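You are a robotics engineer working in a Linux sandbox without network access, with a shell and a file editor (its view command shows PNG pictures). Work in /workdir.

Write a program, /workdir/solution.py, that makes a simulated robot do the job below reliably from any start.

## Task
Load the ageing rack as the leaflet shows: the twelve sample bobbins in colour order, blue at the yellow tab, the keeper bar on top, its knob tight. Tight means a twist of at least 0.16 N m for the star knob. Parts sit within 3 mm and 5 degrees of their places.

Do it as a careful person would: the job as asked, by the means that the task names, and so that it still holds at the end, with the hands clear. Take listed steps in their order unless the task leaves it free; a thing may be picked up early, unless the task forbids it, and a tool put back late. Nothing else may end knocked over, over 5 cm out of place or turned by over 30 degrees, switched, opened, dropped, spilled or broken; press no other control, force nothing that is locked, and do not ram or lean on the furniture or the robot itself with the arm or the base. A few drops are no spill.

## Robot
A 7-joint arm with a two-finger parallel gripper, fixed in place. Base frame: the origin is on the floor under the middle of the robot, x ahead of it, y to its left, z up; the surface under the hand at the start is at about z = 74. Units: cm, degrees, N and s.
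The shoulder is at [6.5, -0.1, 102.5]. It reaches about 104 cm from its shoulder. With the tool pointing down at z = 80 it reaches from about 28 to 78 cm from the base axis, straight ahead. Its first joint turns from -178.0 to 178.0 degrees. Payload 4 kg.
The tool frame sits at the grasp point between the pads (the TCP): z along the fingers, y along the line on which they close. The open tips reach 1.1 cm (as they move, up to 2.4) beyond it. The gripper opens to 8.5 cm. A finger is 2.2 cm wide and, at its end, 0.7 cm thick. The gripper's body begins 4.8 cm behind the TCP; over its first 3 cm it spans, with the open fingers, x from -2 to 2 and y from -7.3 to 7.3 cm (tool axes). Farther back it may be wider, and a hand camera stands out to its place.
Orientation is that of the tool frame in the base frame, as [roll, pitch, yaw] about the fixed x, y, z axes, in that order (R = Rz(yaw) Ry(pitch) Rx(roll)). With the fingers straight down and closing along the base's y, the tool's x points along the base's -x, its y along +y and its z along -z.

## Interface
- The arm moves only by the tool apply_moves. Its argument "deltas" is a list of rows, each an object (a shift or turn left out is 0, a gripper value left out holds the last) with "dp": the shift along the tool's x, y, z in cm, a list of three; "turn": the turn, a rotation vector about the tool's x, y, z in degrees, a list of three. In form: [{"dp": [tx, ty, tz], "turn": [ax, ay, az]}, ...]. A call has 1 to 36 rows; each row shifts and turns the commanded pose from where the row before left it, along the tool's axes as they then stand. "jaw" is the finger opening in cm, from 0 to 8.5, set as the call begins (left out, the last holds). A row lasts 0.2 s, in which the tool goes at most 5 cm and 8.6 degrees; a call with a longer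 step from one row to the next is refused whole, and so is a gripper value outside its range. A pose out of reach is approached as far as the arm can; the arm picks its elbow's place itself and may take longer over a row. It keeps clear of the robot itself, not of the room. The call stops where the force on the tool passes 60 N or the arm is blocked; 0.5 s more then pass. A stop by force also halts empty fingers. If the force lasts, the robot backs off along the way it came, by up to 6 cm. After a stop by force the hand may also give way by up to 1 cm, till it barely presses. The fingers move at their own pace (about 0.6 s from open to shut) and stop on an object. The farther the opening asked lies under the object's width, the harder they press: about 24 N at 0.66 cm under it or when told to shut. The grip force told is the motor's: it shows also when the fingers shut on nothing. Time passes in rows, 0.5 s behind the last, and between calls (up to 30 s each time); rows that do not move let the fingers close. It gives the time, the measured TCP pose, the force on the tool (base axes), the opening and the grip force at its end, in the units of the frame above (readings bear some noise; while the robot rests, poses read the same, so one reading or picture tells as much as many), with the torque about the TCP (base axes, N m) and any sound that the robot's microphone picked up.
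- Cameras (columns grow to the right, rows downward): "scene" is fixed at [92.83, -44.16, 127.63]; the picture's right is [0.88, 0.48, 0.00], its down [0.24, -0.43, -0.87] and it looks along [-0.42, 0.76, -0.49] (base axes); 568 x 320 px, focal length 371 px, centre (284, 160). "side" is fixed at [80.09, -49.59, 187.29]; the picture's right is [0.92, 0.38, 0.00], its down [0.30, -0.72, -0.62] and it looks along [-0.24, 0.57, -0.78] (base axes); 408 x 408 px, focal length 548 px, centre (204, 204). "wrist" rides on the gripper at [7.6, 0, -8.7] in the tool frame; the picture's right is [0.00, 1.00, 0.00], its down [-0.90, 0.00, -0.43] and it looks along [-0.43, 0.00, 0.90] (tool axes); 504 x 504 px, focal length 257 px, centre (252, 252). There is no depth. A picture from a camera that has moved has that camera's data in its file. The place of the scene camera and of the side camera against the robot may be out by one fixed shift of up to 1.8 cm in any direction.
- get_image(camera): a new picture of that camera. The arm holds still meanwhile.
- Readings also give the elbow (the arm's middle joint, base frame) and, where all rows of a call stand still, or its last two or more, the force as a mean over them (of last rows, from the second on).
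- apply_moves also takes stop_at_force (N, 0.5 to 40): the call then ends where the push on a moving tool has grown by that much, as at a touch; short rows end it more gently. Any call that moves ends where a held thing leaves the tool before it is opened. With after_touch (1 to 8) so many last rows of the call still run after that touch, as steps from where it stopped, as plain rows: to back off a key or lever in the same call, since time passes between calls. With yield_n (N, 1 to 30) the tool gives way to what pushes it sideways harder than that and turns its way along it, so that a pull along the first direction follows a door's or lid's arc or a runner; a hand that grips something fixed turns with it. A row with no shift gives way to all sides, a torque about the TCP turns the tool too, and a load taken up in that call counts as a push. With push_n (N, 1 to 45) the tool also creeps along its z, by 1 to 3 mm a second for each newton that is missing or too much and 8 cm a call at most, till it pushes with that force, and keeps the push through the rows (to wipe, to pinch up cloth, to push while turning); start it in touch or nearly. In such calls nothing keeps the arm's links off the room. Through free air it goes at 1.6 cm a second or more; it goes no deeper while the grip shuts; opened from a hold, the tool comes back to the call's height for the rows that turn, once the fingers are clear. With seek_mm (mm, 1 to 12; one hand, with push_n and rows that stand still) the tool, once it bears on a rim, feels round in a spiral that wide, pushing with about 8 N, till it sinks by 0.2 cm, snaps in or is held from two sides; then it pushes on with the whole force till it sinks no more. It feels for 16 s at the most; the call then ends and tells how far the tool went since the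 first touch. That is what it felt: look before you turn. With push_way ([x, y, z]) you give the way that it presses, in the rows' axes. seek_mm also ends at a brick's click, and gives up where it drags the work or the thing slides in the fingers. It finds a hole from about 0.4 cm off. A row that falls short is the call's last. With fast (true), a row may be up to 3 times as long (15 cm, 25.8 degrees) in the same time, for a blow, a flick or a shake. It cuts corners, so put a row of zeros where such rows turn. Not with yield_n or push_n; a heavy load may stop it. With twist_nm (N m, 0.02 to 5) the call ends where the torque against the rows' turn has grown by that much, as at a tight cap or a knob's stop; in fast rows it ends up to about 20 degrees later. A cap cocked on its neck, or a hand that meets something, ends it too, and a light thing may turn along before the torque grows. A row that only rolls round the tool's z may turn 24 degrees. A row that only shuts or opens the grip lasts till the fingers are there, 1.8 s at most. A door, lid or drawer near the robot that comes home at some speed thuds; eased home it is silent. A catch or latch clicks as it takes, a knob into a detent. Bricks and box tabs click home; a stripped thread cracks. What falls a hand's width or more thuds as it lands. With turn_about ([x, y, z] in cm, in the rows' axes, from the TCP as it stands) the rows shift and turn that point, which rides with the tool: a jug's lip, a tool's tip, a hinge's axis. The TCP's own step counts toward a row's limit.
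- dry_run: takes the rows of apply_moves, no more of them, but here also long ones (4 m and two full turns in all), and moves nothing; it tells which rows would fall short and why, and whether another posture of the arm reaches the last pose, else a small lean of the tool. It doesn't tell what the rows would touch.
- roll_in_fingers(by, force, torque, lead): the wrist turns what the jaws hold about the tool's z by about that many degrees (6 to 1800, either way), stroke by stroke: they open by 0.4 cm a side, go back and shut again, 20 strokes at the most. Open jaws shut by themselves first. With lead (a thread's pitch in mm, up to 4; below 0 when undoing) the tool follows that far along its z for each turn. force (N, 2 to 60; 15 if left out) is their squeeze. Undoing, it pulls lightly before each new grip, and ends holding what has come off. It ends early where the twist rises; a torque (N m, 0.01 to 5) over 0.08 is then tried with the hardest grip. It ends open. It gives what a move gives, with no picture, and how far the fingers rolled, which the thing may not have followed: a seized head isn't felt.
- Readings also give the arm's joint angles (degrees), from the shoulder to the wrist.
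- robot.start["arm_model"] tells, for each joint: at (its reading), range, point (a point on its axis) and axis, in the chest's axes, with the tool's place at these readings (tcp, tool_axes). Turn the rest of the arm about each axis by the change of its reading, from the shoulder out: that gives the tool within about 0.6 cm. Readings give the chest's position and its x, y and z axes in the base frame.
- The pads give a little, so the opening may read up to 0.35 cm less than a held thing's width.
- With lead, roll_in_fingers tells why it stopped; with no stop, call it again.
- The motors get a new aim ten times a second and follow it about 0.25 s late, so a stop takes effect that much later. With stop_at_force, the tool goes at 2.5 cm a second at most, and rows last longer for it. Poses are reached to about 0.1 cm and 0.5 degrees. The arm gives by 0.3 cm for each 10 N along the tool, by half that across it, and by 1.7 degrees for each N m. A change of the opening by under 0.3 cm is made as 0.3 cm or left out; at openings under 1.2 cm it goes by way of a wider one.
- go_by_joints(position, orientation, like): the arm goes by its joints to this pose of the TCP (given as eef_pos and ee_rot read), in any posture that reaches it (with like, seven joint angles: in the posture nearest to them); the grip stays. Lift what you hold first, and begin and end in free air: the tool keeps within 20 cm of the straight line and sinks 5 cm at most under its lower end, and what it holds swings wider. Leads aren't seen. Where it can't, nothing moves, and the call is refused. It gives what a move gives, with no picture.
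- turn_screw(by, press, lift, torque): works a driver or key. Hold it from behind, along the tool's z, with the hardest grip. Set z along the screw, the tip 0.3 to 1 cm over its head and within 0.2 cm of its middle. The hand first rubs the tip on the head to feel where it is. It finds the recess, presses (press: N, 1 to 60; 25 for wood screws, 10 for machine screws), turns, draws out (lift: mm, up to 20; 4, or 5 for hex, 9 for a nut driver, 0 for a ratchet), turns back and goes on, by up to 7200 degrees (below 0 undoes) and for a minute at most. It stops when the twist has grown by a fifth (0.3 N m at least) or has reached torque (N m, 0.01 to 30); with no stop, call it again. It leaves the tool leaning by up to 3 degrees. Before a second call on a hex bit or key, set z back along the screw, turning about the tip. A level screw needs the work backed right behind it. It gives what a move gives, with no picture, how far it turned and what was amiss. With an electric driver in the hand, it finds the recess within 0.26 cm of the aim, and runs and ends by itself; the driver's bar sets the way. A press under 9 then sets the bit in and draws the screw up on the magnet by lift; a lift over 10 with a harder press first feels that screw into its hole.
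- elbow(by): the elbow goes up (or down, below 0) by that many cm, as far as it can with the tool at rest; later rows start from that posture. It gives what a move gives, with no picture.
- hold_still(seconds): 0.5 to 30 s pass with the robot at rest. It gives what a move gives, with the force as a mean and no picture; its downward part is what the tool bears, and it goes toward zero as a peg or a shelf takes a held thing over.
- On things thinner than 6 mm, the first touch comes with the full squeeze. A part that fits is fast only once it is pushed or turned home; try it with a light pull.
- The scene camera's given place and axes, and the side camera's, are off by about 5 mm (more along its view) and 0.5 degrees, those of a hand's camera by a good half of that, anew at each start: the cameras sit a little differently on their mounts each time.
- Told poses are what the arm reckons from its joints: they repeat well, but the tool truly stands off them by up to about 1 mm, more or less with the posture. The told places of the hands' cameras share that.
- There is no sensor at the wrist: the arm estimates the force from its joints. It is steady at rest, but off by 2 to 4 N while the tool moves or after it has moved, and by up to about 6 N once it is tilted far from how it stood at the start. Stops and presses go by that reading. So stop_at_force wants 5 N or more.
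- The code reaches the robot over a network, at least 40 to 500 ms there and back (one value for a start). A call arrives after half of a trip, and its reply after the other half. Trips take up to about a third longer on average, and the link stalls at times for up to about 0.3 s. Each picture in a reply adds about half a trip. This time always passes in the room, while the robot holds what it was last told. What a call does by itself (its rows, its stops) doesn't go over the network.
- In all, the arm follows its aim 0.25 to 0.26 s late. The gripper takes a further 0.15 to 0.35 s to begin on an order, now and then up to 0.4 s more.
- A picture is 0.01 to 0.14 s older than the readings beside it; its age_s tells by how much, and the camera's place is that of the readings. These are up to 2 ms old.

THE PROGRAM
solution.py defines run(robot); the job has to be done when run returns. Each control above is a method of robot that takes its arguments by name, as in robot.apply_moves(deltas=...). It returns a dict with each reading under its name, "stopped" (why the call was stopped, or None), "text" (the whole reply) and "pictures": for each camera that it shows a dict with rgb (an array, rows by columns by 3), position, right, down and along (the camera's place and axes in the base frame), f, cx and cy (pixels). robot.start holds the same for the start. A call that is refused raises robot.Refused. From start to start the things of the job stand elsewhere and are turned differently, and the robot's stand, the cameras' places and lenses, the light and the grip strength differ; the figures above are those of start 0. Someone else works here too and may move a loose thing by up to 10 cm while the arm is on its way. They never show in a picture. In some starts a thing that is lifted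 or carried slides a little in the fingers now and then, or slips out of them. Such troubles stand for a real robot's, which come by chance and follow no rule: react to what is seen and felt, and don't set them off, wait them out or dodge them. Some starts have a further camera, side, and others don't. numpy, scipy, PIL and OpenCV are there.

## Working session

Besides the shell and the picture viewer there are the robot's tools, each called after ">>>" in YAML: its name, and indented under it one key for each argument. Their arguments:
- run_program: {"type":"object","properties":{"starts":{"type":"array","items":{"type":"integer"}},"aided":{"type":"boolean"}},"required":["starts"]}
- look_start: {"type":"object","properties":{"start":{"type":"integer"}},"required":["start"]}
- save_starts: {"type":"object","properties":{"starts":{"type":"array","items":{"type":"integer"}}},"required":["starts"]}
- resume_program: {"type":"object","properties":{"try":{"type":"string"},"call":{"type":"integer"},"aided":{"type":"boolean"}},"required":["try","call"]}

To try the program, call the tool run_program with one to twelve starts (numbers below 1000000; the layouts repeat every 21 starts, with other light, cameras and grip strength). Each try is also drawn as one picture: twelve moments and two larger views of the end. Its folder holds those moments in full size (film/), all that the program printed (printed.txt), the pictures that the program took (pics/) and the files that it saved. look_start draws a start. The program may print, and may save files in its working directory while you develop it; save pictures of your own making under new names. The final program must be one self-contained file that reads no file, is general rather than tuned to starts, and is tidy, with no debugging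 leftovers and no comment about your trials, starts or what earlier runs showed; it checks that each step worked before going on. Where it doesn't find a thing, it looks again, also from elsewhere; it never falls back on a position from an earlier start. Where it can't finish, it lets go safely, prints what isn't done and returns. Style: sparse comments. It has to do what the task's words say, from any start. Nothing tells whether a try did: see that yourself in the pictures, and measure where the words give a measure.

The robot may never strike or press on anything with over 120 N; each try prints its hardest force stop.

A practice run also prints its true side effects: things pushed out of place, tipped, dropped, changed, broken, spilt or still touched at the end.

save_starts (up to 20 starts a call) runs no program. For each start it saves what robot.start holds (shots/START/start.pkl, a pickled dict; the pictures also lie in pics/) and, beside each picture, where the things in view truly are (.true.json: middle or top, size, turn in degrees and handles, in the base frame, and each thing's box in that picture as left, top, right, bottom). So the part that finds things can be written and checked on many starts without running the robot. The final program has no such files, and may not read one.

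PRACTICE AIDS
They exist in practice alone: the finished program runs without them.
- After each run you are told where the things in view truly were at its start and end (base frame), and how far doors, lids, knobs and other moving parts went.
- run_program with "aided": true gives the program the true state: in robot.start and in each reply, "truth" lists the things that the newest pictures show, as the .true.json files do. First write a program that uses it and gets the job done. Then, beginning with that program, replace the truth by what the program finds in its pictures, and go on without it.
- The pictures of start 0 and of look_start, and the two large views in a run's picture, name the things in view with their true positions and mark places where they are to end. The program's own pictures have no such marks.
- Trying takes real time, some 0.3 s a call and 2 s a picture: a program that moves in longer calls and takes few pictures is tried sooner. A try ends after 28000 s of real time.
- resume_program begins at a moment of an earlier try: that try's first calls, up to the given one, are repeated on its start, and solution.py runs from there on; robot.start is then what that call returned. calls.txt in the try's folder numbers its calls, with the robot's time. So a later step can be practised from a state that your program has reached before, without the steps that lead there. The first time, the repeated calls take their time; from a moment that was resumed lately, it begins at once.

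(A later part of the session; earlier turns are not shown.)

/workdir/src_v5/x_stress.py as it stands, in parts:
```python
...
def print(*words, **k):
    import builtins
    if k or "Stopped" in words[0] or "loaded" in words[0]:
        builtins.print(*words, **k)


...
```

>>> run_program:
  starts: [82,84,85,86,87,88,89,91,93,94,96,41]
  aided: false

```text
start 82: the program ran to its end; ended at 642 s after 268 calls; force stops 0; side effects: none; picture: runs/040_start82/film.png
truly, at the start (base frame, cm): blue sample bobbin middle [71.4, 3.3, 75.8], turned 131.0 degrees; orange sample bobbin middle [52.0, 40.6, 75.8], turned 79.0 degrees; green sample bobbin middle [90.1, -2.4, 75.8], turned -75.0 degrees; brown sample bobbin middle [31.4, 42.4, 75.8], turned -140.0 degrees; grey sample bobbin middle [71.0, -19.9, 75.8], turned 81.0 degrees; white sample bobbin middle [25.0, 27.6, 75.8], turned -102.0 degrees; red sample bobbin middle [39.8, 55.1, 75.8], turned 13.0 degrees; black sample bobbin middle [78.6, -10.4, 75.8], turned 40.0 degrees; yellow sample bobbin middle [77.9, -0.2, 75.8], turned -167.0 degrees; purple sample bobbin middle [44.6, 44.8, 75.8], turned 174.0 degrees; pink sample bobbin middle [66.9, -8.0, 75.8], turned -134.0 degrees; teal sample bobbin middle [25.2, 49.0, 75.8], turned 96.0 degrees; keeper bar middle [42.8, 10.3, 75.6], turned -45.0 degrees; star knob middle [59.9, -3.2, 75.0], turned -125.0 degrees; ageing rack middle [55.2, 19.8, 77.2], turned -45.0 degrees
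truly, at the end (base frame, cm): blue sample bobbin middle [48.5, 31.6, 77.0], turned 131.0 degrees; orange sample bobbin middle [52.5, 27.6, 77.0], turned 80.0 degrees; green sample bobbin middle [56.5, 23.7, 77.0], turned -95.0 degrees; brown sample bobbin middle [60.4, 19.7, 77.0], turned -169.0 degrees; grey sample bobbin middle [64.4, 15.7, 77.0], turned 81.0 degrees; white sample bobbin middle [68.3, 11.8, 77.0], turned -93.0 degrees; red sample bobbin middle [43.4, 26.5, 77.0], turned -37.0 degrees; black sample bobbin middle [47.4, 22.5, 77.0], turned -10.0 degrees; yellow sample bobbin middle [51.4, 18.6, 77.0], turned -169.0 degrees; purple sample bobbin middle [55.3, 14.6, 77.0], turned 81.0 degrees; pink sample bobbin middle [59.3, 10.6, 77.0], turned -114.0 degrees; teal sample bobbin middle [63.2, 6.7, 77.0], turned -4.0 degrees; keeper bar middle [55.9, 19.2, 79.2], turned -45.0 degrees; star knob middle [55.9, 19.1, 80.6], turned -15.0 degrees; ageing rack middle [55.2, 19.8, 77.2], turned -45.0 degrees; leaflet middle [67.7, 50.5, 87.3], turned -48.0 degrees
blue bobbin: it is no longer there
The rack is loaded and its knob is tight.

start 84: the program ran to its end; ended at 651 s after 296 calls; force stops 0; side effects: none; picture: runs/040_start84/film.png
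truly, at the start (base frame, cm): blue sample bobbin middle [63.1, 13.4, 75.8], turned -117.0 degrees; orange sample bobbin middle [35.8, 54.4, 75.8], turned -37.0 degrees; green sample bobbin middle [90.7, 16.5, 75.8], turned 71.0 degrees; brown sample bobbin middle [19.8, 50.4, 75.8], turned -78.0 degrees; grey sample bobbin middle [74.1, -0.7, 75.8], turned 88.0 degrees; white sample bobbin middle [21.6, 42.0, 75.8], turned -149.0 degrees; red sample bobbin middle [25.8, 57.9, 75.8], turned 151.0 degrees; black sample bobbin middle [65.4, -2.0, 75.8], turned -136.0 degrees; yellow sample bobbin middle [63.4, 28.7, 75.8], turned -42.0 degrees; purple sample bobbin middle [28.2, 46.7, 75.8], turned -111.0 degrees; pink sample bobbin middle [58.7, 4.3, 75.8], turned -51.0 degrees; teal sample bobbin middle [11.3, 40.7, 75.8], turned 153.0 degrees; keeper bar middle [31.7, 20.6, 75.6], turned -42.0 degrees; star knob middle [50.8, 2.2, 75.0], turned -50.0 degrees; green cord plug middle [-2.5, 75.9, 74.4], turned -45.0 degrees
truly, at the end (base frame, cm): blue sample bobbin middle [37.9, 42.2, 77.0], turned -127.0 degrees; orange sample bobbin middle [41.9, 38.2, 77.0], turned -66.0 degrees; green sample bobbin middle [45.8, 34.3, 77.0], turned 139.0 degrees; brown sample bobbin middle [49.8, 30.3, 77.0], turned -108.0 degrees; grey sample bobbin middle [53.8, 26.3, 77.0], turned 78.0 degrees; white sample bobbin middle [57.7, 22.4, 77.0], turned -180.0 degrees; red sample bobbin middle [32.8, 37.1, 77.0], turned 91.0 degrees; black sample bobbin middle [36.8, 33.1, 77.0], turned -176.0 degrees; yellow sample bobbin middle [40.7, 29.2, 77.0], turned -141.0 degrees; purple sample bobbin middle [44.7, 25.2, 77.0], turned 180.0 degrees; pink sample bobbin middle [48.7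, 21.3, 77.0], turned -42.0 degrees; teal sample bobbin middle [52.6, 17.3, 77.0], turned 62.0 degrees; keeper bar middle [45.3, 29.7, 79.2], turned -45.0 degrees; star knob middle [45.3, 29.7, 80.6], turned 55.0 degrees; ageing rack middle [44.6, 30.4, 77.2], turned -45.0 degrees; leaflet middle [58.5, 58.1, 87.3], turned -39.0 degrees
green bobbin: it has to be set down first
green bobbin: it is no longer there
The rack is loaded and its knob is tight.

start 85: the program ran to its end; ended at 603 s after 247 calls; force stops 0; side effects: none; picture: runs/040_start85/film.png
truly, at the start (base frame, cm): blue sample bobbin middle [70.7, 11.5, 75.8], turned -144.0 degrees; orange sample bobbin middle [38.8, 53.7, 75.8], turned 125.0 degrees; green sample bobbin middle [90.6, 9.4, 75.8], turned -115.0 degrees; brown sample bobbin middle [27.1, 61.4, 75.8], turned -168.0 degrees; grey sample bobbin middle [60.3, -1.4, 75.8], turned -88.0 degrees; white sample bobbin middle [23.5, 40.4, 75.8], turned -64.0 degrees; red sample bobbin middle [42.4, 70.0, 75.8], turned 124.0 degrees; black sample bobbin middle [74.6, 0.1, 75.8], turned 96.0 degrees; yellow sample bobbin middle [76.4, 23.6, 75.8], turned -120.0 degrees; purple sample bobbin middle [50.9, 48.9, 75.8], turned -147.0 degrees; pink sample bobbin middle [65.3, 6.0, 75.8], turned -8.0 degrees; teal sample bobbin middle [17.4, 51.5, 75.8], turned 56.0 degrees; keeper bar middle [38.7, 21.2, 75.6], turned -45.0 degrees; star knob middle [56.1, 7.6, 75.0], turned -151.0 degrees; ageing rack middle [51.6, 30.4, 77.2], turned -45.0 degrees; leaflet middle [66.1, 57.3, 87.3], turned -42.0 degrees
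truly, at the end (base frame, cm): blue sample bobbin middle [45.0, 42.2, 77.0], turned -115.0 degrees; orange sample bobbin middle [49.0, 38.2, 77.0], turned 94.0 degrees; green sample bobbin middle [52.9, 34.2, 77.0], turned -156.0 degrees; brown sample bobbin middle [56.9, 30.3, 77.0], turned 142.0 degrees; grey sample bobbin middle [60.8, 26.3, 77.0], turned -67.0 degrees; white sample bobbin middle [64.7, 22.4, 77.0], turned -94.0 degrees; red sample bobbin middle [39.9, 37.1, 77.0], turned 83.0 degrees; black sample bobbin middle [43.9, 33.1, 77.0], turned 46.0 degrees; yellow sample bobbin middle [47.8, 29.2, 77.0], turned -140.0 degrees; purple sample bobbin middle [51.8, 25.2, 77.0], turned 112.0 degrees; pink sample bobbin middle [55.7, 21.2, 77.0], turned 2.0 degrees; teal sample bobbin middle [59.7, 17.3, 77.0], turned -54.0 degrees; keeper bar middle [52.3, 29.7, 79.2], turned -45.0 degrees; star knob middle [52.3, 29.7, 80.6], turned -60.0 degrees; ageing rack middle [51.6, 30.4, 77.2], turned -45.0 degrees; leaflet middle [66.1, 57.3, 87.3], turned -42.0 degrees
The rack is loaded and its knob is tight.

start 86: the program ran to its end; ended at 700 s after 291 calls; force stops 0; side effects: none; picture: runs/040_start86/film.png
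truly, at the start (base frame, cm): blue sample bobbin middle [69.5, 17.3, 75.8], turned -117.0 degrees; orange sample bobbin middle [35.5, 66.1, 75.8], turned -57.0 degrees; green sample bobbin middle [78.7, 21.5, 75.8], turned -52.0 degrees; brown sample bobbin middle [17.9, 67.4, 75.8], turned -160.0 degrees; grey sample bobbin middle [65.9, 2.5, 75.8], turned 129.0 degrees; white sample bobbin middle [19.1, 53.0, 75.8], turned 3.0 degrees; red sample bobbin middle [25.9, 69.1, 75.8], turned 46.0 degrees; black sample bobbin middle [75.9, 11.9, 75.8], turned -173.0 degrees; yellow sample bobbin middle [73.0, 26.6, 75.8], turned 105.0 degrees; purple sample bobbin middle [29.2, 59.8, 75.8], turned -62.0 degrees; pink sample bobbin middle [59.0, 14.7, 75.8], turned -22.0 degrees; teal sample bobbin middle [11.6, 58.0, 75.8], turned 63.0 degrees; keeper bar middle [35.9, 30.8, 75.6], turned -44.0 degrees; star knob middle [54.6, 7.1, 75.0], turned 19.0 degrees; ageing rack middle [48.1, 41.0, 77.2], turned -45.0 degrees
truly, at the end (base frame, cm): blue sample bobbin middle [41.4, 52.8, 77.0], turned -137.0 degrees; orange sample bobbin middle [45.4, 48.9, 77.0], turned -107.0 degrees; green sample bobbin middle [49.4, 44.9, 77.0], turned -81.0 degrees; brown sample bobbin middle [53.3, 40.9, 77.0], turned 144.0 degrees; grey sample bobbin middle [57.3, 36.9, 77.0], turned 128.0 degrees; white sample bobbin middle [61.2, 33.0, 77.0], turned -29.0 degrees; red sample bobbin middle [36.3, 47.7, 77.0], turned -30.0 degrees; black sample bobbin middle [40.3, 43.7, 77.0], turned 137.0 degrees; yellow sample bobbin middle [44.3, 39.8, 77.0], turned 64.0 degrees; purple sample bobbin middle [48.2, 35.8, 77.0], turned -172.0 degrees; pink sample bobbin middle [52.2, 31.9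, 77.0], turned -32.0 degrees; teal sample bobbin middle [56.1, 27.9, 77.0], turned -57.0 degrees; keeper bar middle [48.8, 40.4, 79.2], turned -45.0 degrees; star knob middle [48.8, 40.4, 80.6], turned 117.0 degrees; ageing rack middle [48.0, 41.1, 77.2], turned -45.0 degrees; leaflet middle [57.4, 70.9, 87.3], turned -45.0 degrees
white bobbin: it is no longer there
keeper bar: it slipped out of the fingers
The rack is loaded and its knob is tight.

start 87: the program ran to its end; ended at 597 s after 246 calls; force stops 0; side effects: none; picture: runs/040_start87/film.png
truly, at the start (base frame, cm): blue sample bobbin middle [72.6, 7.2, 75.8], turned -127.0 degrees; orange sample bobbin middle [39.0, 51.6, 75.8], turned -113.0 degrees; green sample bobbin middle [83.2, 12.1, 75.8], turned -147.0 degrees; brown sample bobbin middle [27.3, 54.6, 75.8], turned -146.0 degrees; grey sample bobbin middle [68.9, 14.9, 75.8], turned -123.0 degrees; white sample bobbin middle [21.8, 35.7, 75.8], turned 100.0 degrees; red sample bobbin middle [26.3, 64.4, 75.8], turned 163.0 degrees; black sample bobbin middle [76.5, -4.2, 75.8], turned -114.0 degrees; yellow sample bobbin middle [76.1, 19.5, 75.8], turned -55.0 degrees; purple sample bobbin middle [28.5, 43.5, 75.8], turned -8.0 degrees; pink sample bobbin middle [62.2, 7.5, 75.8], turned -107.0 degrees; teal sample bobbin middle [19.4, 48.2, 75.8], turned -48.0 degrees; keeper bar middle [39.1, 21.5, 75.6], turned -49.0 degrees; star knob middle [53.9, 1.7, 75.0], turned -113.0 degrees; ageing rack middle [51.6, 30.4, 77.2], turned -45.0 degrees
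truly, at the end (base frame, cm): blue sample bobbin middle [45.0, 42.2, 77.0], turned -148.0 degrees; orange sample bobbin middle [49.0, 38.2, 77.0], turned -143.0 degrees; green sample bobbin middle [52.9, 34.3, 77.0], turned -171.0 degrees; brown sample bobbin middle [56.9, 30.3, 77.0], turned 173.0 degrees; grey sample bobbin middle [60.8, 26.3, 77.0], turned -144.0 degrees; white sample bobbin middle [64.8, 22.4, 77.0], turned 90.0 degrees; red sample bobbin middle [39.9, 37.1, 77.0], turned 94.0 degrees; black sample bobbin middle [43.8, 33.2, 77.0], turned -164.0 degrees; yellow sample bobbin middle [47.8, 29.2, 77.0], turned -76.0 degrees; purple sample bobbin middle [51.8, 25.2, 77.0], turned -99.0 degrees; pink sample bobbin middle [55.7, 21.2, 77.0], turned -98.0 degrees; teal sample bobbin middle [59.7, 17.3, 77.0], turned 52.0 degrees; keeper bar middle [52.4, 29.8, 79.2], turned -45.0 degrees; star knob middle [52.3, 29.7, 80.6], turned -3.0 degrees; ageing rack middle [51.6, 30.4, 77.2], turned -45.0 degrees; leaflet middle [66.3, 59.4, 87.3], turned -48.0 degrees
The rack is loaded and its knob is tight.

start 88: the program ran to its end; ended at 627 s after 246 calls; force stops 0; side effects: none; picture: runs/040_start88/film.png
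truly, at the start (base frame, cm): blue sample bobbin middle [65.5, 8.2, 75.8], turned -61.0 degrees; orange sample bobbin middle [35.0, 57.3, 75.8], turned -69.0 degrees; green sample bobbin middle [85.3, 7.9, 75.8], turned -141.0 degrees; brown sample bobbin middle [21.9, 57.6, 75.8], turned -13.0 degrees; grey sample bobbin middle [67.9, -9.8, 75.8], turned 49.0 degrees; white sample bobbin middle [25.1, 36.9, 75.8], turned -152.0 degrees; red sample bobbin middle [24.3, 69.2, 75.8], turned 79.0 degrees; black sample bobbin middle [75.8, 3.4, 75.8], turned -70.0 degrees; yellow sample bobbin middle [75.7, 21.6, 75.8], turned -3.0 degrees; purple sample bobbin middle [30.6, 42.6, 75.8], turned -139.0 degrees; pink sample bobbin middle [58.2, -3.2, 75.8], turned -137.0 degrees; teal sample bobbin middle [16.1, 45.7, 75.8], turned 154.0 degrees; keeper bar middle [39.6, 20.3, 75.6], turned -42.0 degrees; star knob middle [53.6, 4.0, 75.0], turned -96.0 degrees; ageing rack middle [51.6, 30.4, 77.2], turned -45.0 degrees; leaflet middle [66.2, 57.6, 87.3], turned -35.0 degrees
truly, at the end (base frame, cm): blue sample bobbin middle [45.0, 42.2, 77.0], turned -70.0 degrees; orange sample bobbin middle [49.0, 38.2, 77.0], turned -110.0 degrees; green sample bobbin middle [52.9, 34.3, 77.0], turned -171.0 degrees; brown sample bobbin middle [56.9, 30.3, 77.0], turned -54.0 degrees; grey sample bobbin middle [60.8, 26.4, 77.0], turned 59.0 degrees; white sample bobbin middle [64.8, 22.4, 77.0], turned -162.0 degrees; red sample bobbin middle [39.9, 37.1, 77.0], turned -1.0 degrees; black sample bobbin middle [43.9, 33.1, 77.0], turned -120.0 degrees; yellow sample bobbin middle [47.8, 29.2, 77.0], turned -23.0 degrees; purple sample bobbin middle [51.7, 25.2, 77.0],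 turned 141.0 degrees; pink sample bobbin middle [55.8, 21.2, 77.0], turned -117.0 degrees; teal sample bobbin middle [59.7, 17.2, 77.0], turned 54.0 degrees; keeper bar middle [52.4, 29.8, 79.2], turned -45.0 degrees; star knob middle [52.3, 29.7, 80.6], turned 0.0 degrees; ageing rack middle [51.6, 30.4, 77.2], turned -45.0 degrees; leaflet middle [66.2, 57.6, 87.3], turned -35.0 degrees
The rack is loaded and its knob is tight.

start 89: the program ran to its end; ended at 642 s after 274 calls; force stops 0; side effects: none; picture: runs/040_start89/film.png
truly, at the start (base frame, cm): blue sample bobbin middle [57.2, 8.3, 75.8], turned -136.0 degrees; orange sample bobbin middle [38.4, 56.4, 75.8], turned -178.0 degrees; green sample bobbin middle [82.4, 11.4, 75.8], turned 137.0 degrees; brown sample bobbin middle [20.3, 54.7, 75.8], turned 124.0 degrees; grey sample bobbin middle [54.2, -0.1, 75.8], turned 98.0 degrees; white sample bobbin middle [29.5, 41.5, 75.8], turned -152.0 degrees; red sample bobbin middle [32.2, 64.1, 75.8], turned 7.0 degrees; black sample bobbin middle [66.7, -2.2, 75.8], turned -118.0 degrees; yellow sample bobbin middle [75.6, 21.2, 75.8], turned 128.0 degrees; purple sample bobbin middle [28.1, 51.9, 75.8], turned 24.0 degrees; pink sample bobbin middle [67.8, 8.2, 75.8], turned -135.0 degrees; teal sample bobbin middle [13.0, 50.7, 75.8], turned -20.0 degrees; keeper bar middle [39.2, 20.9, 75.6], turned -45.0 degrees; star knob middle [46.4, 3.7, 75.0], turned -43.0 degrees
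truly, at the end (base frame, cm): blue sample bobbin middle [45.1, 42.2, 77.0], turned -125.0 degrees; orange sample bobbin middle [49.0, 38.3, 77.0], turned 142.0 degrees; green sample bobbin middle [53.0, 34.3, 77.0], turned 117.0 degrees; brown sample bobbin middle [56.9, 30.3, 77.0], turned 85.0 degrees; grey sample bobbin middle [60.8, 26.4, 77.0], turned 109.0 degrees; white sample bobbin middle [64.8, 22.4, 77.0], turned 178.0 degrees; red sample bobbin middle [39.9, 37.2, 77.0], turned -64.0 degrees; black sample bobbin middle [43.9, 33.2, 77.0], turned -139.0 degrees; yellow sample bobbin middle [47.8, 29.2, 77.0], turned 98.0 degrees; purple sample bobbin middle [51.8, 25.3, 77.0], turned -75.0 degrees; pink sample bobbin middle [55.8, 21.3, 77.0], turned -136.0 degrees; teal sample bobbin middle [59.7, 17.3, 77.0], turned -130.0 degrees; keeper bar middle [52.4, 29.8, 79.2], turned -45.0 degrees; star knob middle [52.4, 29.8, 80.6], turned 58.0 degrees; ageing rack middle [51.7, 30.5, 77.2], turned -45.0 degrees; leaflet middle [60.5, 60.2, 87.3], turned -44.0 degrees
black bobbin: it is no longer there
The rack is loaded and its knob is tight.

start 91: the program ran to its end; ended at 667 s after 268 calls; force stops 0; side effects: none; picture: runs/040_start91/film.png
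truly, at the start (base frame, cm): blue sample bobbin middle [66.2, 14.5, 75.8], turned 168.0 degrees; orange sample bobbin middle [39.1, 62.4, 75.8], turned -152.0 degrees; green sample bobbin middle [79.1, 8.5, 75.8], turned 118.0 degrees; brown sample bobbin middle [25.7, 61.6, 75.8], turned 113.0 degrees; grey sample bobbin middle [65.0, -2.6, 75.8], turned 165.0 degrees; white sample bobbin middle [26.3, 46.7, 75.8], turned -39.0 degrees; red sample bobbin middle [32.5, 67.0, 75.8], turned 175.0 degrees; black sample bobbin middle [69.8, 6.5, 75.8], turned 149.0 degrees; yellow sample bobbin middle [76.9, 17.6, 75.8], turned -86.0 degrees; purple sample bobbin middle [35.5, 54.0, 75.8], turned 36.0 degrees; pink sample bobbin middle [59.5, 9.7, 75.8], turned -16.0 degrees; teal sample bobbin middle [9.5, 50.1, 75.8], turned 159.0 degrees; keeper bar middle [36.2, 24.7, 75.6], turned -46.0 degrees; star knob middle [55.8, 2.1, 75.0], turned -167.0 degrees; ageing rack middle [48.1, 34.0, 77.2], turned -45.0 degrees
truly, at the end (base frame, cm): blue sample bobbin middle [41.4, 45.7, 77.0], turned 18.0 degrees; orange sample bobbin middle [45.4, 41.7, 77.0], turned 179.0 degrees; green sample bobbin middle [49.3, 37.8, 77.0], turned 98.0 degrees; brown sample bobbin middle [53.3, 33.8, 77.0], turned 62.0 degrees; grey sample bobbin middle [57.2, 29.8, 77.0], turned 165.0 degrees; white sample bobbin middle [61.2, 25.8, 77.0], turned -69.0 degrees; red sample bobbin middle [36.3, 40.6, 77.0], turned 105.0 degrees; black sample bobbin middle [40.3, 36.7, 77.0], turned 99.0 degrees; yellow sample bobbin middle [44.2, 32.7, 77.0], turned -107.0 degrees; purple sample bobbin middle [48.2, 28.7, 77.0], turned -43.0 degrees; pink sample bobbin middle [52.1, 24.7, 77.0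], turned -6.0 degrees; teal sample bobbin middle [56.1, 20.8, 77.0], turned 49.0 degrees; keeper bar middle [48.8, 33.2, 79.2], turned -45.0 degrees; star knob middle [48.8, 33.2, 80.6], turned 101.0 degrees; ageing rack middle [48.1, 33.9, 77.2], turned -45.0 degrees; leaflet middle [63.9, 62.7, 87.3], turned -44.0 degrees
blue bobbin: it is no longer there
The rack is loaded and its knob is tight.

start 93: the program ran to its end; ended at 758 s after 335 calls; force stops 0; side effects: none; picture: runs/040_start93/film.png
truly, at the start (base frame, cm): blue sample bobbin middle [75.7, 4.2, 75.8], turned 32.0 degrees; orange sample bobbin middle [47.0, 46.1, 75.8], turned 120.0 degrees; green sample bobbin middle [87.1, 3.2, 75.8], turned 155.0 degrees; brown sample bobbin middle [24.8, 36.2, 75.8], turned -171.0 degrees; grey sample bobbin middle [76.9, -11.5, 75.8], turned 57.0 degrees; white sample bobbin middle [28.9, 27.1, 75.8], turned -128.0 degrees; red sample bobbin middle [34.0, 46.4, 75.8], turned -7.0 degrees; black sample bobbin middle [79.6, -1.5, 75.8], turned -137.0 degrees; yellow sample bobbin middle [80.9, 12.3, 75.8], turned -97.0 degrees; purple sample bobbin middle [40.5, 42.2, 75.8], turned -137.0 degrees; pink sample bobbin middle [70.0, -0.6, 75.8], turned -30.0 degrees; teal sample bobbin middle [33.2, 55.9, 75.8], turned -41.0 degrees; keeper bar middle [46.3, 13.8, 75.6], turned -45.0 degrees; star knob middle [61.1, -5.7, 75.0], turned -148.0 degrees; ageing rack middle [58.7, 23.3, 77.2], turned -45.0 degrees; leaflet middle [67.9, 49.2, 87.3], turned -42.0 degrees
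truly, at the end (base frame, cm): blue sample bobbin middle [52.0, 35.1, 77.0], turned 52.0 degrees; orange sample bobbin middle [55.9, 31.2, 77.0], turned 99.0 degrees; green sample bobbin middle [59.9, 27.2, 77.0], turned 116.0 degrees; brown sample bobbin middle [63.8, 23.2, 77.0], turned 179.0 degrees; grey sample bobbin middle [67.8, 19.3, 77.0], turned 48.0 degrees; white sample bobbin middle [71.8, 15.3, 77.0], turned -107.0 degrees; red sample bobbin middle [46.9, 30.0, 77.0], turned -48.0 degrees; black sample bobbin middle [50.9, 26.0, 77.0], turned 169.0 degrees; yellow sample bobbin middle [54.8, 22.1, 77.0], turned -76.0 degrees; purple sample bobbin middle [58.7, 18.2, 77.0], turned 142.0 degrees; pink sample bobbin middle [62.7, 14.2, 77.0], turned -20.0 degrees; teal sample bobbin middle [66.7, 10.2, 77.0], turned -152.0 degrees; keeper bar middle [59.3, 22.7, 79.2], turned -45.0 degrees; star knob middle [59.3, 22.7, 80.6], turned -42.0 degrees; ageing rack middle [58.6, 23.4, 77.2], turned -45.0 degrees; leaflet middle [67.9, 49.2, 87.3], turned -42.0 degrees
brown bobbin: it is no longer there
yellow bobbin: it slipped out of the fingers
yellow bobbin: it has to be set down first
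The rack is loaded and its knob is tight.

start 94: the program ran to its end; ended at 590 s after 250 calls; force stops 0; side effects: none; picture: runs/040_start94/film.png
truly, at the start (base frame, cm): blue sample bobbin middle [61.6, 10.6, 75.8], turned -105.0 degrees; orange sample bobbin middle [33.1, 55.3, 75.8], turned 148.0 degrees; green sample bobbin middle [86.6, 12.6, 75.8], turned 77.0 degrees; brown sample bobbin middle [19.3, 51.8, 75.8], turned 120.0 degrees; grey sample bobbin middle [63.6, -0.6, 75.8], turned 96.0 degrees; white sample bobbin middle [14.8, 42.6, 75.8], turned 95.0 degrees; red sample bobbin middle [26.4, 71.9, 75.8], turned 141.0 degrees; black sample bobbin middle [74.4, 18.5, 75.8], turned -127.0 degrees; yellow sample bobbin middle [62.5, 30.2, 75.8], turned -130.0 degrees; purple sample bobbin middle [24.4, 44.0, 75.8], turned 160.0 degrees; pink sample bobbin middle [52.0, 0.6, 75.8], turned 48.0 degrees; teal sample bobbin middle [8.2, 54.5, 75.8], turned -173.0 degrees; keeper bar middle [32.2, 20.9, 75.6], turned -45.0 degrees; star knob middle [46.0, 4.9, 75.0], turned 21.0 degrees; ageing rack middle [44.5, 30.4, 77.2], turned -45.0 degrees; leaflet middle [54.4, 61.9, 87.3], turned -53.0 degrees
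truly, at the end (base frame, cm): blue sample bobbin middle [37.8, 42.2, 77.0], turned -115.0 degrees; orange sample bobbin middle [41.8, 38.2, 77.0], turned 108.0 degrees; green sample bobbin middle [45.8, 34.2, 77.0], turned -10.0 degrees; brown sample bobbin middle [49.7, 30.3, 77.0], turned 81.0 degrees; grey sample bobbin middle [53.7, 26.3, 77.0], turned 95.0 degrees; white sample bobbin middle [57.6, 22.4, 77.0], turned 64.0 degrees; red sample bobbin middle [32.8, 37.1, 77.0], turned 62.0 degrees; black sample bobbin middle [36.7, 33.1, 77.0], turned 173.0 degrees; yellow sample bobbin middle [40.7, 29.2, 77.0], turned 116.0 degrees; purple sample bobbin middle [44.6, 25.2, 77.0], turned 70.0 degrees; pink sample bobbin middle [48.6, 21.2, 77.0], turned 68.0 degrees; teal sample bobbin middle [52.6, 17.3, 77.0], turned 68.0 degrees; keeper bar middle [45.2, 29.6, 79.2], turned -45.0 degrees; star knob middle [45.2, 29.7, 80.6], turned 118.0 degrees; ageing rack middle [44.5, 30.4, 77.2], turned -45.0 degrees; leaflet middle [54.4, 61.9, 87.3], turned -53.0 degrees
The rack is loaded and its knob is tight.

start 96: the program ran to its end; ended at 612 s after 247 calls; force stops 0; side effects: none; picture: runs/040_start96/film.png
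truly, at the start (base frame, cm): blue sample bobbin middle [71.6, 10.5, 75.8], turned -29.0 degrees; orange sample bobbin middle [42.3, 46.6, 75.8], turned -153.0 degrees; green sample bobbin middle [87.1, 7.6, 75.8], turned 34.0 degrees; brown sample bobbin middle [21.2, 52.6, 75.8], turned -40.0 degrees; grey sample bobbin middle [73.8, -6.4, 75.8], turned -113.0 degrees; white sample bobbin middle [23.8, 35.6, 75.8], turned -97.0 degrees; red sample bobbin middle [32.2, 64.3, 75.8], turned 153.0 degrees; black sample bobbin middle [79.7, 3.4, 75.8], turned 45.0 degrees; yellow sample bobbin middle [78.8, 13.6, 75.8], turned -134.0 degrees; purple sample bobbin middle [33.8, 43.0, 75.8], turned -3.0 degrees; pink sample bobbin middle [69.9, 1.1, 75.8], turned -148.0 degrees; teal sample bobbin middle [18.8, 43.4, 75.8], turned -61.0 degrees; keeper bar middle [43.1, 16.9, 75.6], turned -41.0 degrees; star knob middle [56.2, 0.6, 75.0], turned -146.0 degrees; ageing rack middle [55.1, 26.9, 77.2], turned -45.0 degrees; leaflet middle [64.2, 52.2, 87.3], turned -47.0 degrees
truly, at the end (base frame, cm): blue sample bobbin middle [48.6, 38.7, 77.0], turned -50.0 degrees; orange sample bobbin middle [52.5, 34.7, 77.0], turned -163.0 degrees; green sample bobbin middle [56.5, 30.8, 77.0], turned -5.0 degrees; brown sample bobbin middle [60.4, 26.8, 77.0], turned -81.0 degrees; grey sample bobbin middle [64.3, 22.8, 77.0], turned -123.0 degrees; white sample bobbin middle [68.4, 18.8, 77.0], turned -106.0 degrees; red sample bobbin middle [43.4, 33.6, 77.0], turned 73.0 degrees; black sample bobbin middle [47.4, 29.6, 77.0], turned -15.0 degrees; yellow sample bobbin middle [51.3, 25.7, 77.0], turned -155.0 degrees; purple sample bobbin middle [55.3, 21.7, 77.0],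 turned -93.0 degrees; pink sample bobbin middle [59.3, 17.7, 77.0], turned -147.0 degrees; teal sample bobbin middle [63.2, 13.8, 77.0], turned -151.0 degrees; keeper bar middle [55.9, 26.2, 79.2], turned -45.0 degrees; star knob middle [55.9, 26.2, 80.6], turned 119.0 degrees; ageing rack middle [55.2, 26.9, 77.2], turned -45.0 degrees; leaflet middle [64.2, 52.2, 87.3], turned -47.0 degrees
The rack is loaded and its knob is tight.

start 41: the program ran to its end; ended at 585 s after 247 calls; force stops 0; side effects: none; picture: runs/040_start41/film.png
truly, at the start (base frame, cm): blue sample bobbin middle [68.0, 13.2, 75.8], turned -120.0 degrees; orange sample bobbin middle [39.9, 51.8, 75.8], turned -44.0 degrees; green sample bobbin middle [85.2, 8.7, 75.8], turned -41.0 degrees; brown sample bobbin middle [20.0, 45.3, 75.8], turned 111.0 degrees; grey sample bobbin middle [56.1, -6.8, 75.8], turned -6.0 degrees; white sample bobbin middle [18.3, 33.4, 75.8], turned -158.0 degrees; red sample bobbin middle [25.2, 63.5, 75.8], turned -107.0 degrees; black sample bobbin middle [68.5, -1.7, 75.8], turned 55.0 degrees; yellow sample bobbin middle [73.8, 5.4, 75.8], turned -96.0 degrees; purple sample bobbin middle [31.8, 48.4, 75.8], turned -118.0 degrees; pink sample bobbin middle [59.7, 5.8, 75.8], turned -141.0 degrees; teal sample bobbin middle [9.2, 41.3, 75.8], turned -122.0 degrees; keeper bar middle [35.7, 18.0, 75.6], turned -47.0 degrees; star knob middle [51.2, 4.2, 75.0], turned 109.0 degrees; ageing rack middle [48.1, 26.9, 77.2], turned -45.0 degrees; leaflet middle [60.1, 54.2, 87.3], turned -46.0 degrees
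truly, at the end (base frame, cm): blue sample bobbin middle [41.5, 38.7, 77.0], turned -140.0 degrees; orange sample bobbin middle [45.4, 34.7, 77.0], turned -74.0 degrees; green sample bobbin middle [49.4, 30.7, 77.0], turned -90.0 degrees; brown sample bobbin middle [53.4, 26.7, 77.0], turned 81.0 degrees; grey sample bobbin middle [57.3, 22.8, 77.0], turned 14.0 degrees; white sample bobbin middle [61.3, 18.8, 77.0], turned -159.0 degrees; red sample bobbin middle [36.4, 33.5, 77.0], turned 174.0 degrees; black sample bobbin middle [40.4, 29.5, 77.0], turned 15.0 degrees; yellow sample bobbin middle [44.3, 25.6, 77.0], turned -116.0 degrees; purple sample bobbin middle [48.3, 21.6, 77.0], turned 142.0 degrees; pink sample bobbin middle [52.2, 17.7, 77.0], turned -131.0 degrees; teal sample bobbin middle [56.2, 13.7, 77.0], turned 147.0 degrees; keeper bar middle [48.8, 26.2, 79.2], turned -45.0 degrees; star knob middle [48.8, 26.2, 80.6], turned -152.0 degrees; ageing rack middle [48.1, 26.9, 77.2], turned -45.0 degrees; leaflet middle [60.1, 54.2, 87.3], turned -46.0 degrees
The rack is loaded and its knob is tight.
```

```bash
cd /workdir && cat chk.py | head -50; ls runs/040_start86; for s in 82 84 85 86 87 88 89 91 93 94 96 41; do echo "== $s"; python chk.py runs/040_start$s 2>&1 | tail -4; done
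```

```text
"""Brief of a run's notes."""
import sys,re,glob
for d in sys.argv[1:]:
    L=[l.rstrip() for l in open(d+'/trace.txt')]
    print('==',d)
    for i,l in enumerate(L):
        show=False
        if l.startswith(('RETRY','STRAYS','search','  ->','knob','SET','DROP','UNTANGLE','  truth')): show=True
        if l.startswith('INSPECT') and (int(l.split()[-1])<9 or max(abs(float(x)) for x in re.search(r'\[(.*?)\]',l)[1].split()[:2])>0.2): show=True
        if l.startswith('rack') and not any(x.startswith('rack') for x in L[i+1:]): show=True
        if l.startswith(('grasp','seat ')):
            m=re.search(r'\(\((\S+), (\S+)\)',l)
            if not m or float(m[2])<0.1 or 'False' in l: show=True; l=l.split('{')[0]
        if l.startswith('travel'):
            m=re.search(r'\((\S+), (\S+),',l)
            if float(m[2])<1.0 or float(m[1])>2.5: show=True
        if l.startswith('slide on') and float(l.split()[-1])>0.3: show=True
        if l.startswith('in hand'):
            m=re.search(r'\[(.*?)\] (\S+) free \[(.*?)\] (\S+) (\S+)',l)
            if max(abs(float(x)) for x in m[1].split())>0.22 or float(m[2])<0.6 or float(m[4])>5: show=True
        if l.startswith(('seated?','  seated')):
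            m=re.search(r'\[(.*?)\] (\S+)',l)
            if max(abs(float(x)) for x in m[1].split())>0.3 or float(m[2])<0.6: show=True
        if l.startswith('  bobbin'):
            w=l.split()
            if float(w[2])>3: show=True
        if l.startswith('  .') and ('out of reach' in l and 'elbow' not in l or 'blocked' in l or 'thud' in l or 'sound' in l or 'left the tool' in l): show=True; l=l[:50]+' ... '+l[l.rindex('}'):]
        if show: print(i+1,l[:190].replace('np.float64','').replace('array',''))
calls.txt
film
film.png
pics
printed.txt
solution.py
== 82
  File "/workdir/chk.py", line 4, in <module>
    L=[l.rstrip() for l in open(d+'/trace.txt')]
                           ~~~~^^^^^^^^^^^^^^^^
FileNotFoundError: [Errno 2] No such file or directory: 'runs/040_start82/trace.txt'
== 84
  File "/workdir/chk.py", line 4, in <module>
    L=[l.rstrip() for l in open(d+'/trace.txt')]
                           ~~~~^^^^^^^^^^^^^^^^
FileNotFoundError: [Errno 2] No such file or directory: 'runs/040_start84/trace.txt'
== 85
  File "/workdir/chk.py", line 4, in <module>
    L=[l.rstrip() for l in open(d+'/trace.txt')]
                           ~~~~^^^^^^^^^^^^^^^^
FileNotFoundError: [Errno 2] No such file or directory: 'runs/040_start85/trace.txt'
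== 86
  File "/workdir/chk.py", line 4, in <module>
    L=[l.rstrip() for l in open(d+'/trace.txt')]
                           ~~~~^^^^^^^^^^^^^^^^
FileNotFoundError: [Errno 2] No such file or directory: 'runs/040_start86/trace.txt'
== 87
  File "/workdir/chk.py", line 4, in <module>
    L=[l.rstrip() for l in open(d+'/trace.txt')]
                           ~~~~^^^^^^^^^^^^^^^^
FileNotFoundError: [Errno 2] No such file or directory: 'runs/040_start87/trace.txt'
== 88
  File "/workdir/chk.py", line 4, in <module>
    L=[l.rstrip() for l in open(d+'/trace.txt')]
                           ~~~~^^^^^^^^^^^^^^^^
FileNotFoundError: [Errno 2] No such file or directory: 'runs/040_start88/trace.txt'
== 89
  File "/workdir/chk.py", line 4, in <module>
    L=[l.rstrip() for l in open(d+'/trace.txt')]
                           ~~~~^^^^^^^^^^^^^^^^
FileNotFoundError: [Errno 2] No such file or directory: 'runs/040_start89/trace.txt'
== 91
  File "/workdir/chk.py", line 4, in <module>
    L=[l.rstrip() for l in open(d+'/trace.txt')]
                           ~~~~^^^^^^^^^^^^^^^^
FileNotFoundError: [Errno 2] No such file or directory: 'runs/040_start91/trace.txt'
== 93
  File "/workdir/chk.py", line 4, in <module>
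    L=[l.rstrip() for l in open(d+'/trace.txt')]
                           ~~~~^^^^^^^^^^^^^^^^
FileNotFoundError: [Errno 2] No such file or directory: 'runs/040_start93/trace.txt'
== 94
  File "/workdir/chk.py", line 4, in <module>
    L=[l.rstrip() for l in open(d+'/trace.txt')]
                           ~~~~^^^^^^^^^^^^^^^^
FileNotFoundError: [Errno 2] No such file or directory: 'runs/040_start94/trace.txt'
== 96
  File "/workdir/chk.py", line 4, in <module>
    L=[l.rstrip() for l in open(d+'/trace.txt')]
                           ~~~~^^^^^^^^^^^^^^^^
FileNotFoundError: [Errno 2] No such file or directory: 'runs/040_start96/trace.txt'
== 41
  File "/workdir/chk.py", line 4, in <module>
    L=[l.rstrip() for l in open(d+'/trace.txt')]
                           ~~~~^^^^^^^^^^^^^^^^
FileNotFoundError: [Errno 2] No such file or directory: 'runs/040_start41/trace.txt'
```

View /workdir/runs/040_start86/film.png

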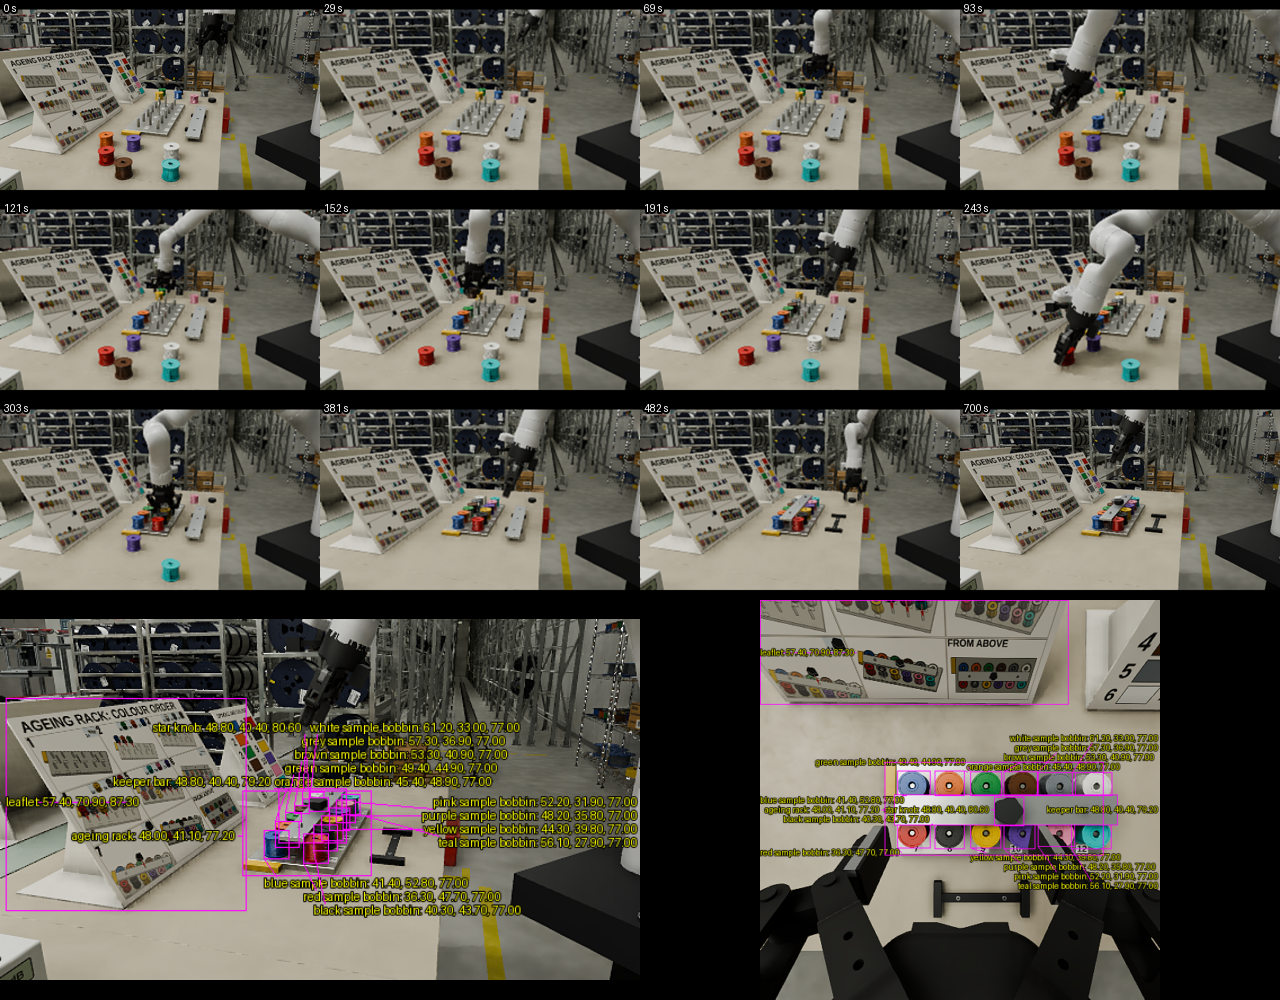

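View /workdir/runs/040_start93/film.png

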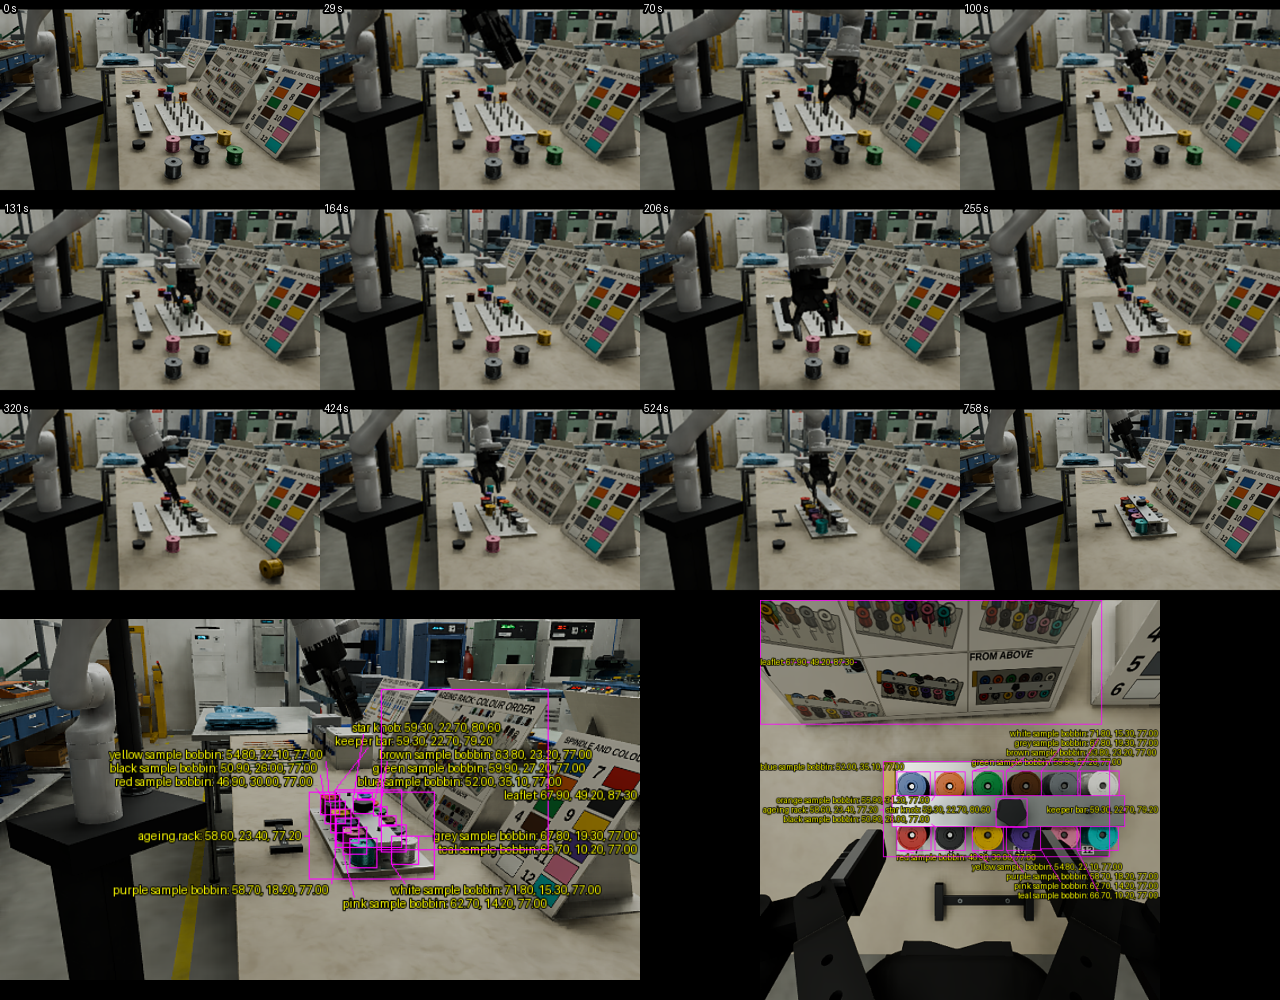

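```bash
cd /workdir && cat > m40.py <<'E'
import numpy as np
D={
82:"48.5 31.6 52.5 27.6 56.5 23.7 60.4 19.7 64.4 15.7 68.3 11.8 43.4 26.5 47.4 22.5 51.4 18.6 55.3 14.6 59.3 10.6 63.2 6.7 55.9 19.2 55.9 19.1 55.2 19.8",
84:"37.9 42.2 41.9 38.2 45.8 34.3 49.8 30.3 53.8 26.3 57.7 22.4 32.8 37.1 36.8 33.1 40.7 29.2 44.7 25.2 48.7 21.3 52.6 17.3 45.3 29.7 45.3 29.7 44.6 30.4",
85:"45.0 42.2 49.0 38.2 52.9 34.2 56.9 30.3 60.8 26.3 64.7 22.4 39.9 37.1 43.9 33.1 47.8 29.2 51.8 25.2 55.7 21.2 59.7 17.3 52.3 29.7 52.3 29.7 51.6 30.4",
86:"41.4 52.8 45.4 48.9 49.4 44.9 53.3 40.9 57.3 36.9 61.2 33.0 36.3 47.7 40.3 43.7 44.3 39.8 48.2 35.8 52.2 31.9 56.1 27.9 48.8 40.4 48.8 40.4 48.0 41.1",
87:"45.0 42.2 49.0 38.2 52.9 34.3 56.9 30.3 60.8 26.3 64.8 22.4 39.9 37.1 43.8 33.2 47.8 29.2 51.8 25.2 55.7 21.2 59.7 17.3 52.4 29.8 52.3 29.7 51.6 30.4",
88:"45.0 42.2 49.0 38.2 52.9 34.3 56.9 30.3 60.8 26.4 64.8 22.4 39.9 37.1 43.9 33.1 47.8 29.2 51.7 25.2 55.8 21.2 59.7 17.2 52.4 29.8 52.3 29.7 51.6 30.4",
89:"45.1 42.2 49.0 38.3 53.0 34.3 56.9 30.3 60.8 26.4 64.8 22.4 39.9 37.2 43.9 33.2 47.8 29.2 51.8 25.3 55.8 21.3 59.7 17.3 52.4 29.8 52.4 29.8 51.7 30.5",
91:"41.4 45.7 45.4 41.7 49.3 37.8 53.3 33.8 57.2 29.8 61.2 25.8 36.3 40.6 40.3 36.7 44.2 32.7 48.2 28.7 52.1 24.7 56.1 20.8 48.8 33.2 48.8 33.2 48.1 33.9",
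93:"52.0 35.1 55.9 31.2 59.9 27.2 63.8 23.2 67.8 19.3 71.8 15.3 46.9 30.0 50.9 26.0 54.8 22.1 58.7 18.2 62.7 14.2 66.7 10.2 59.3 22.7 59.3 22.7 58.6 23.4",
94:"37.8 42.2 41.8 38.2 45.8 34.2 49.7 30.3 53.7 26.3 57.6 22.4 32.8 37.1 36.7 33.1 40.7 29.2 44.6 25.2 48.6 21.2 52.6 17.3 45.2 29.6 45.2 29.7 44.5 30.4",
96:"48.6 38.7 52.5 34.7 56.5 30.8 60.4 26.8 64.3 22.8 68.4 18.8 43.4 33.6 47.4 29.6 51.3 25.7 55.3 21.7 59.3 17.7 63.2 13.8 55.9 26.2 55.9 26.2 55.2 26.9",
41:"41.5 38.7 45.4 34.7 49.4 30.7 53.4 26.7 57.3 22.8 61.3 18.8 36.4 33.5 40.4 29.5 44.3 25.6 48.3 21.6 52.2 17.7 56.2 13.7 48.8 26.2 48.8 26.2 48.1 26.9"}
c=s=np.sqrt(.5); R=np.array([[c,s],[-s,c]])
loc=np.array([[5.6*(k%6-2.5),3.6 if k<6 else -3.6] for k in range(12)]+[[0,0],[0,0]])+[1,0]
for k,v in D.items():
    p=np.array(v.split(),float).reshape(-1,2)
    print(k,'worst mm',round(10*np.linalg.norm(p[:14]-(p[14]+loc@R.T),axis=1).max(),1))
E
python m40.py
for s in 82 84 85 86 87 88 89 91 93 94 96 41; do echo "== $s $(cmp runs/040_start$s/solution.py solution.py && echo same)"; grep -n roll_in runs/040_start$s/calls.txt | tail -2 | cut -c1-330; done; tail -5 runs/040_start86/printed.txt; grep -c . runs/040_start86/calls.txt; grep -il -E 'thud|crack|blocked' runs/040_*/calls.txt
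```

```text
82 worst mm 1.1
84 worst mm 1.1
85 worst mm 0.9
86 worst mm 1.5
87 worst mm 1.4
88 worst mm 1.4
89 worst mm 0.9
91 worst mm 1.2
93 worst mm 1.2
94 worst mm 0.9
96 worst mm 1.1
41 worst mm 1.2
== 82 same
257:257 613.6 s roll_in_fingers
258:258 627.0 s roll_in_fingers
== 84 same
285:285 625.6 s roll_in_fingers
286:286 638.1 s roll_in_fingers
== 85 same
236:236 576.5 s roll_in_fingers
237:237 588.6 s roll_in_fingers
== 86 same
280:280 672.6 s roll_in_fingers
281:281 685.3 s roll_in_fingers
== 87 same
235:235 570.6 s roll_in_fingers
236:236 583.0 s roll_in_fingers
== 88 same
235:235 599.2 s roll_in_fingers
236:236 611.4 s roll_in_fingers
== 89 same
263:263 615.4 s roll_in_fingers
264:264 627.3 s roll_in_fingers
== 91 same
257:257 640.6 s roll_in_fingers
258:258 652.4 s roll_in_fingers
== 93 same
324:324 730.7 s roll_in_fingers
325:325 742.9 s roll_in_fingers
== 94 same
239:239 564.5 s roll_in_fingers
240:240 576.4 s roll_in_fingers
== 96 same
236:236 585.0 s roll_in_fingers
237:237 596.8 s roll_in_fingers
== 41 same
236:236 559.2 s roll_in_fingers
237:237 571.2 s roll_in_fingers
white bobbin: it is no longer there
keeper bar: it slipped out of the fingers
The rack is loaded and its knob is tight.
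291
```

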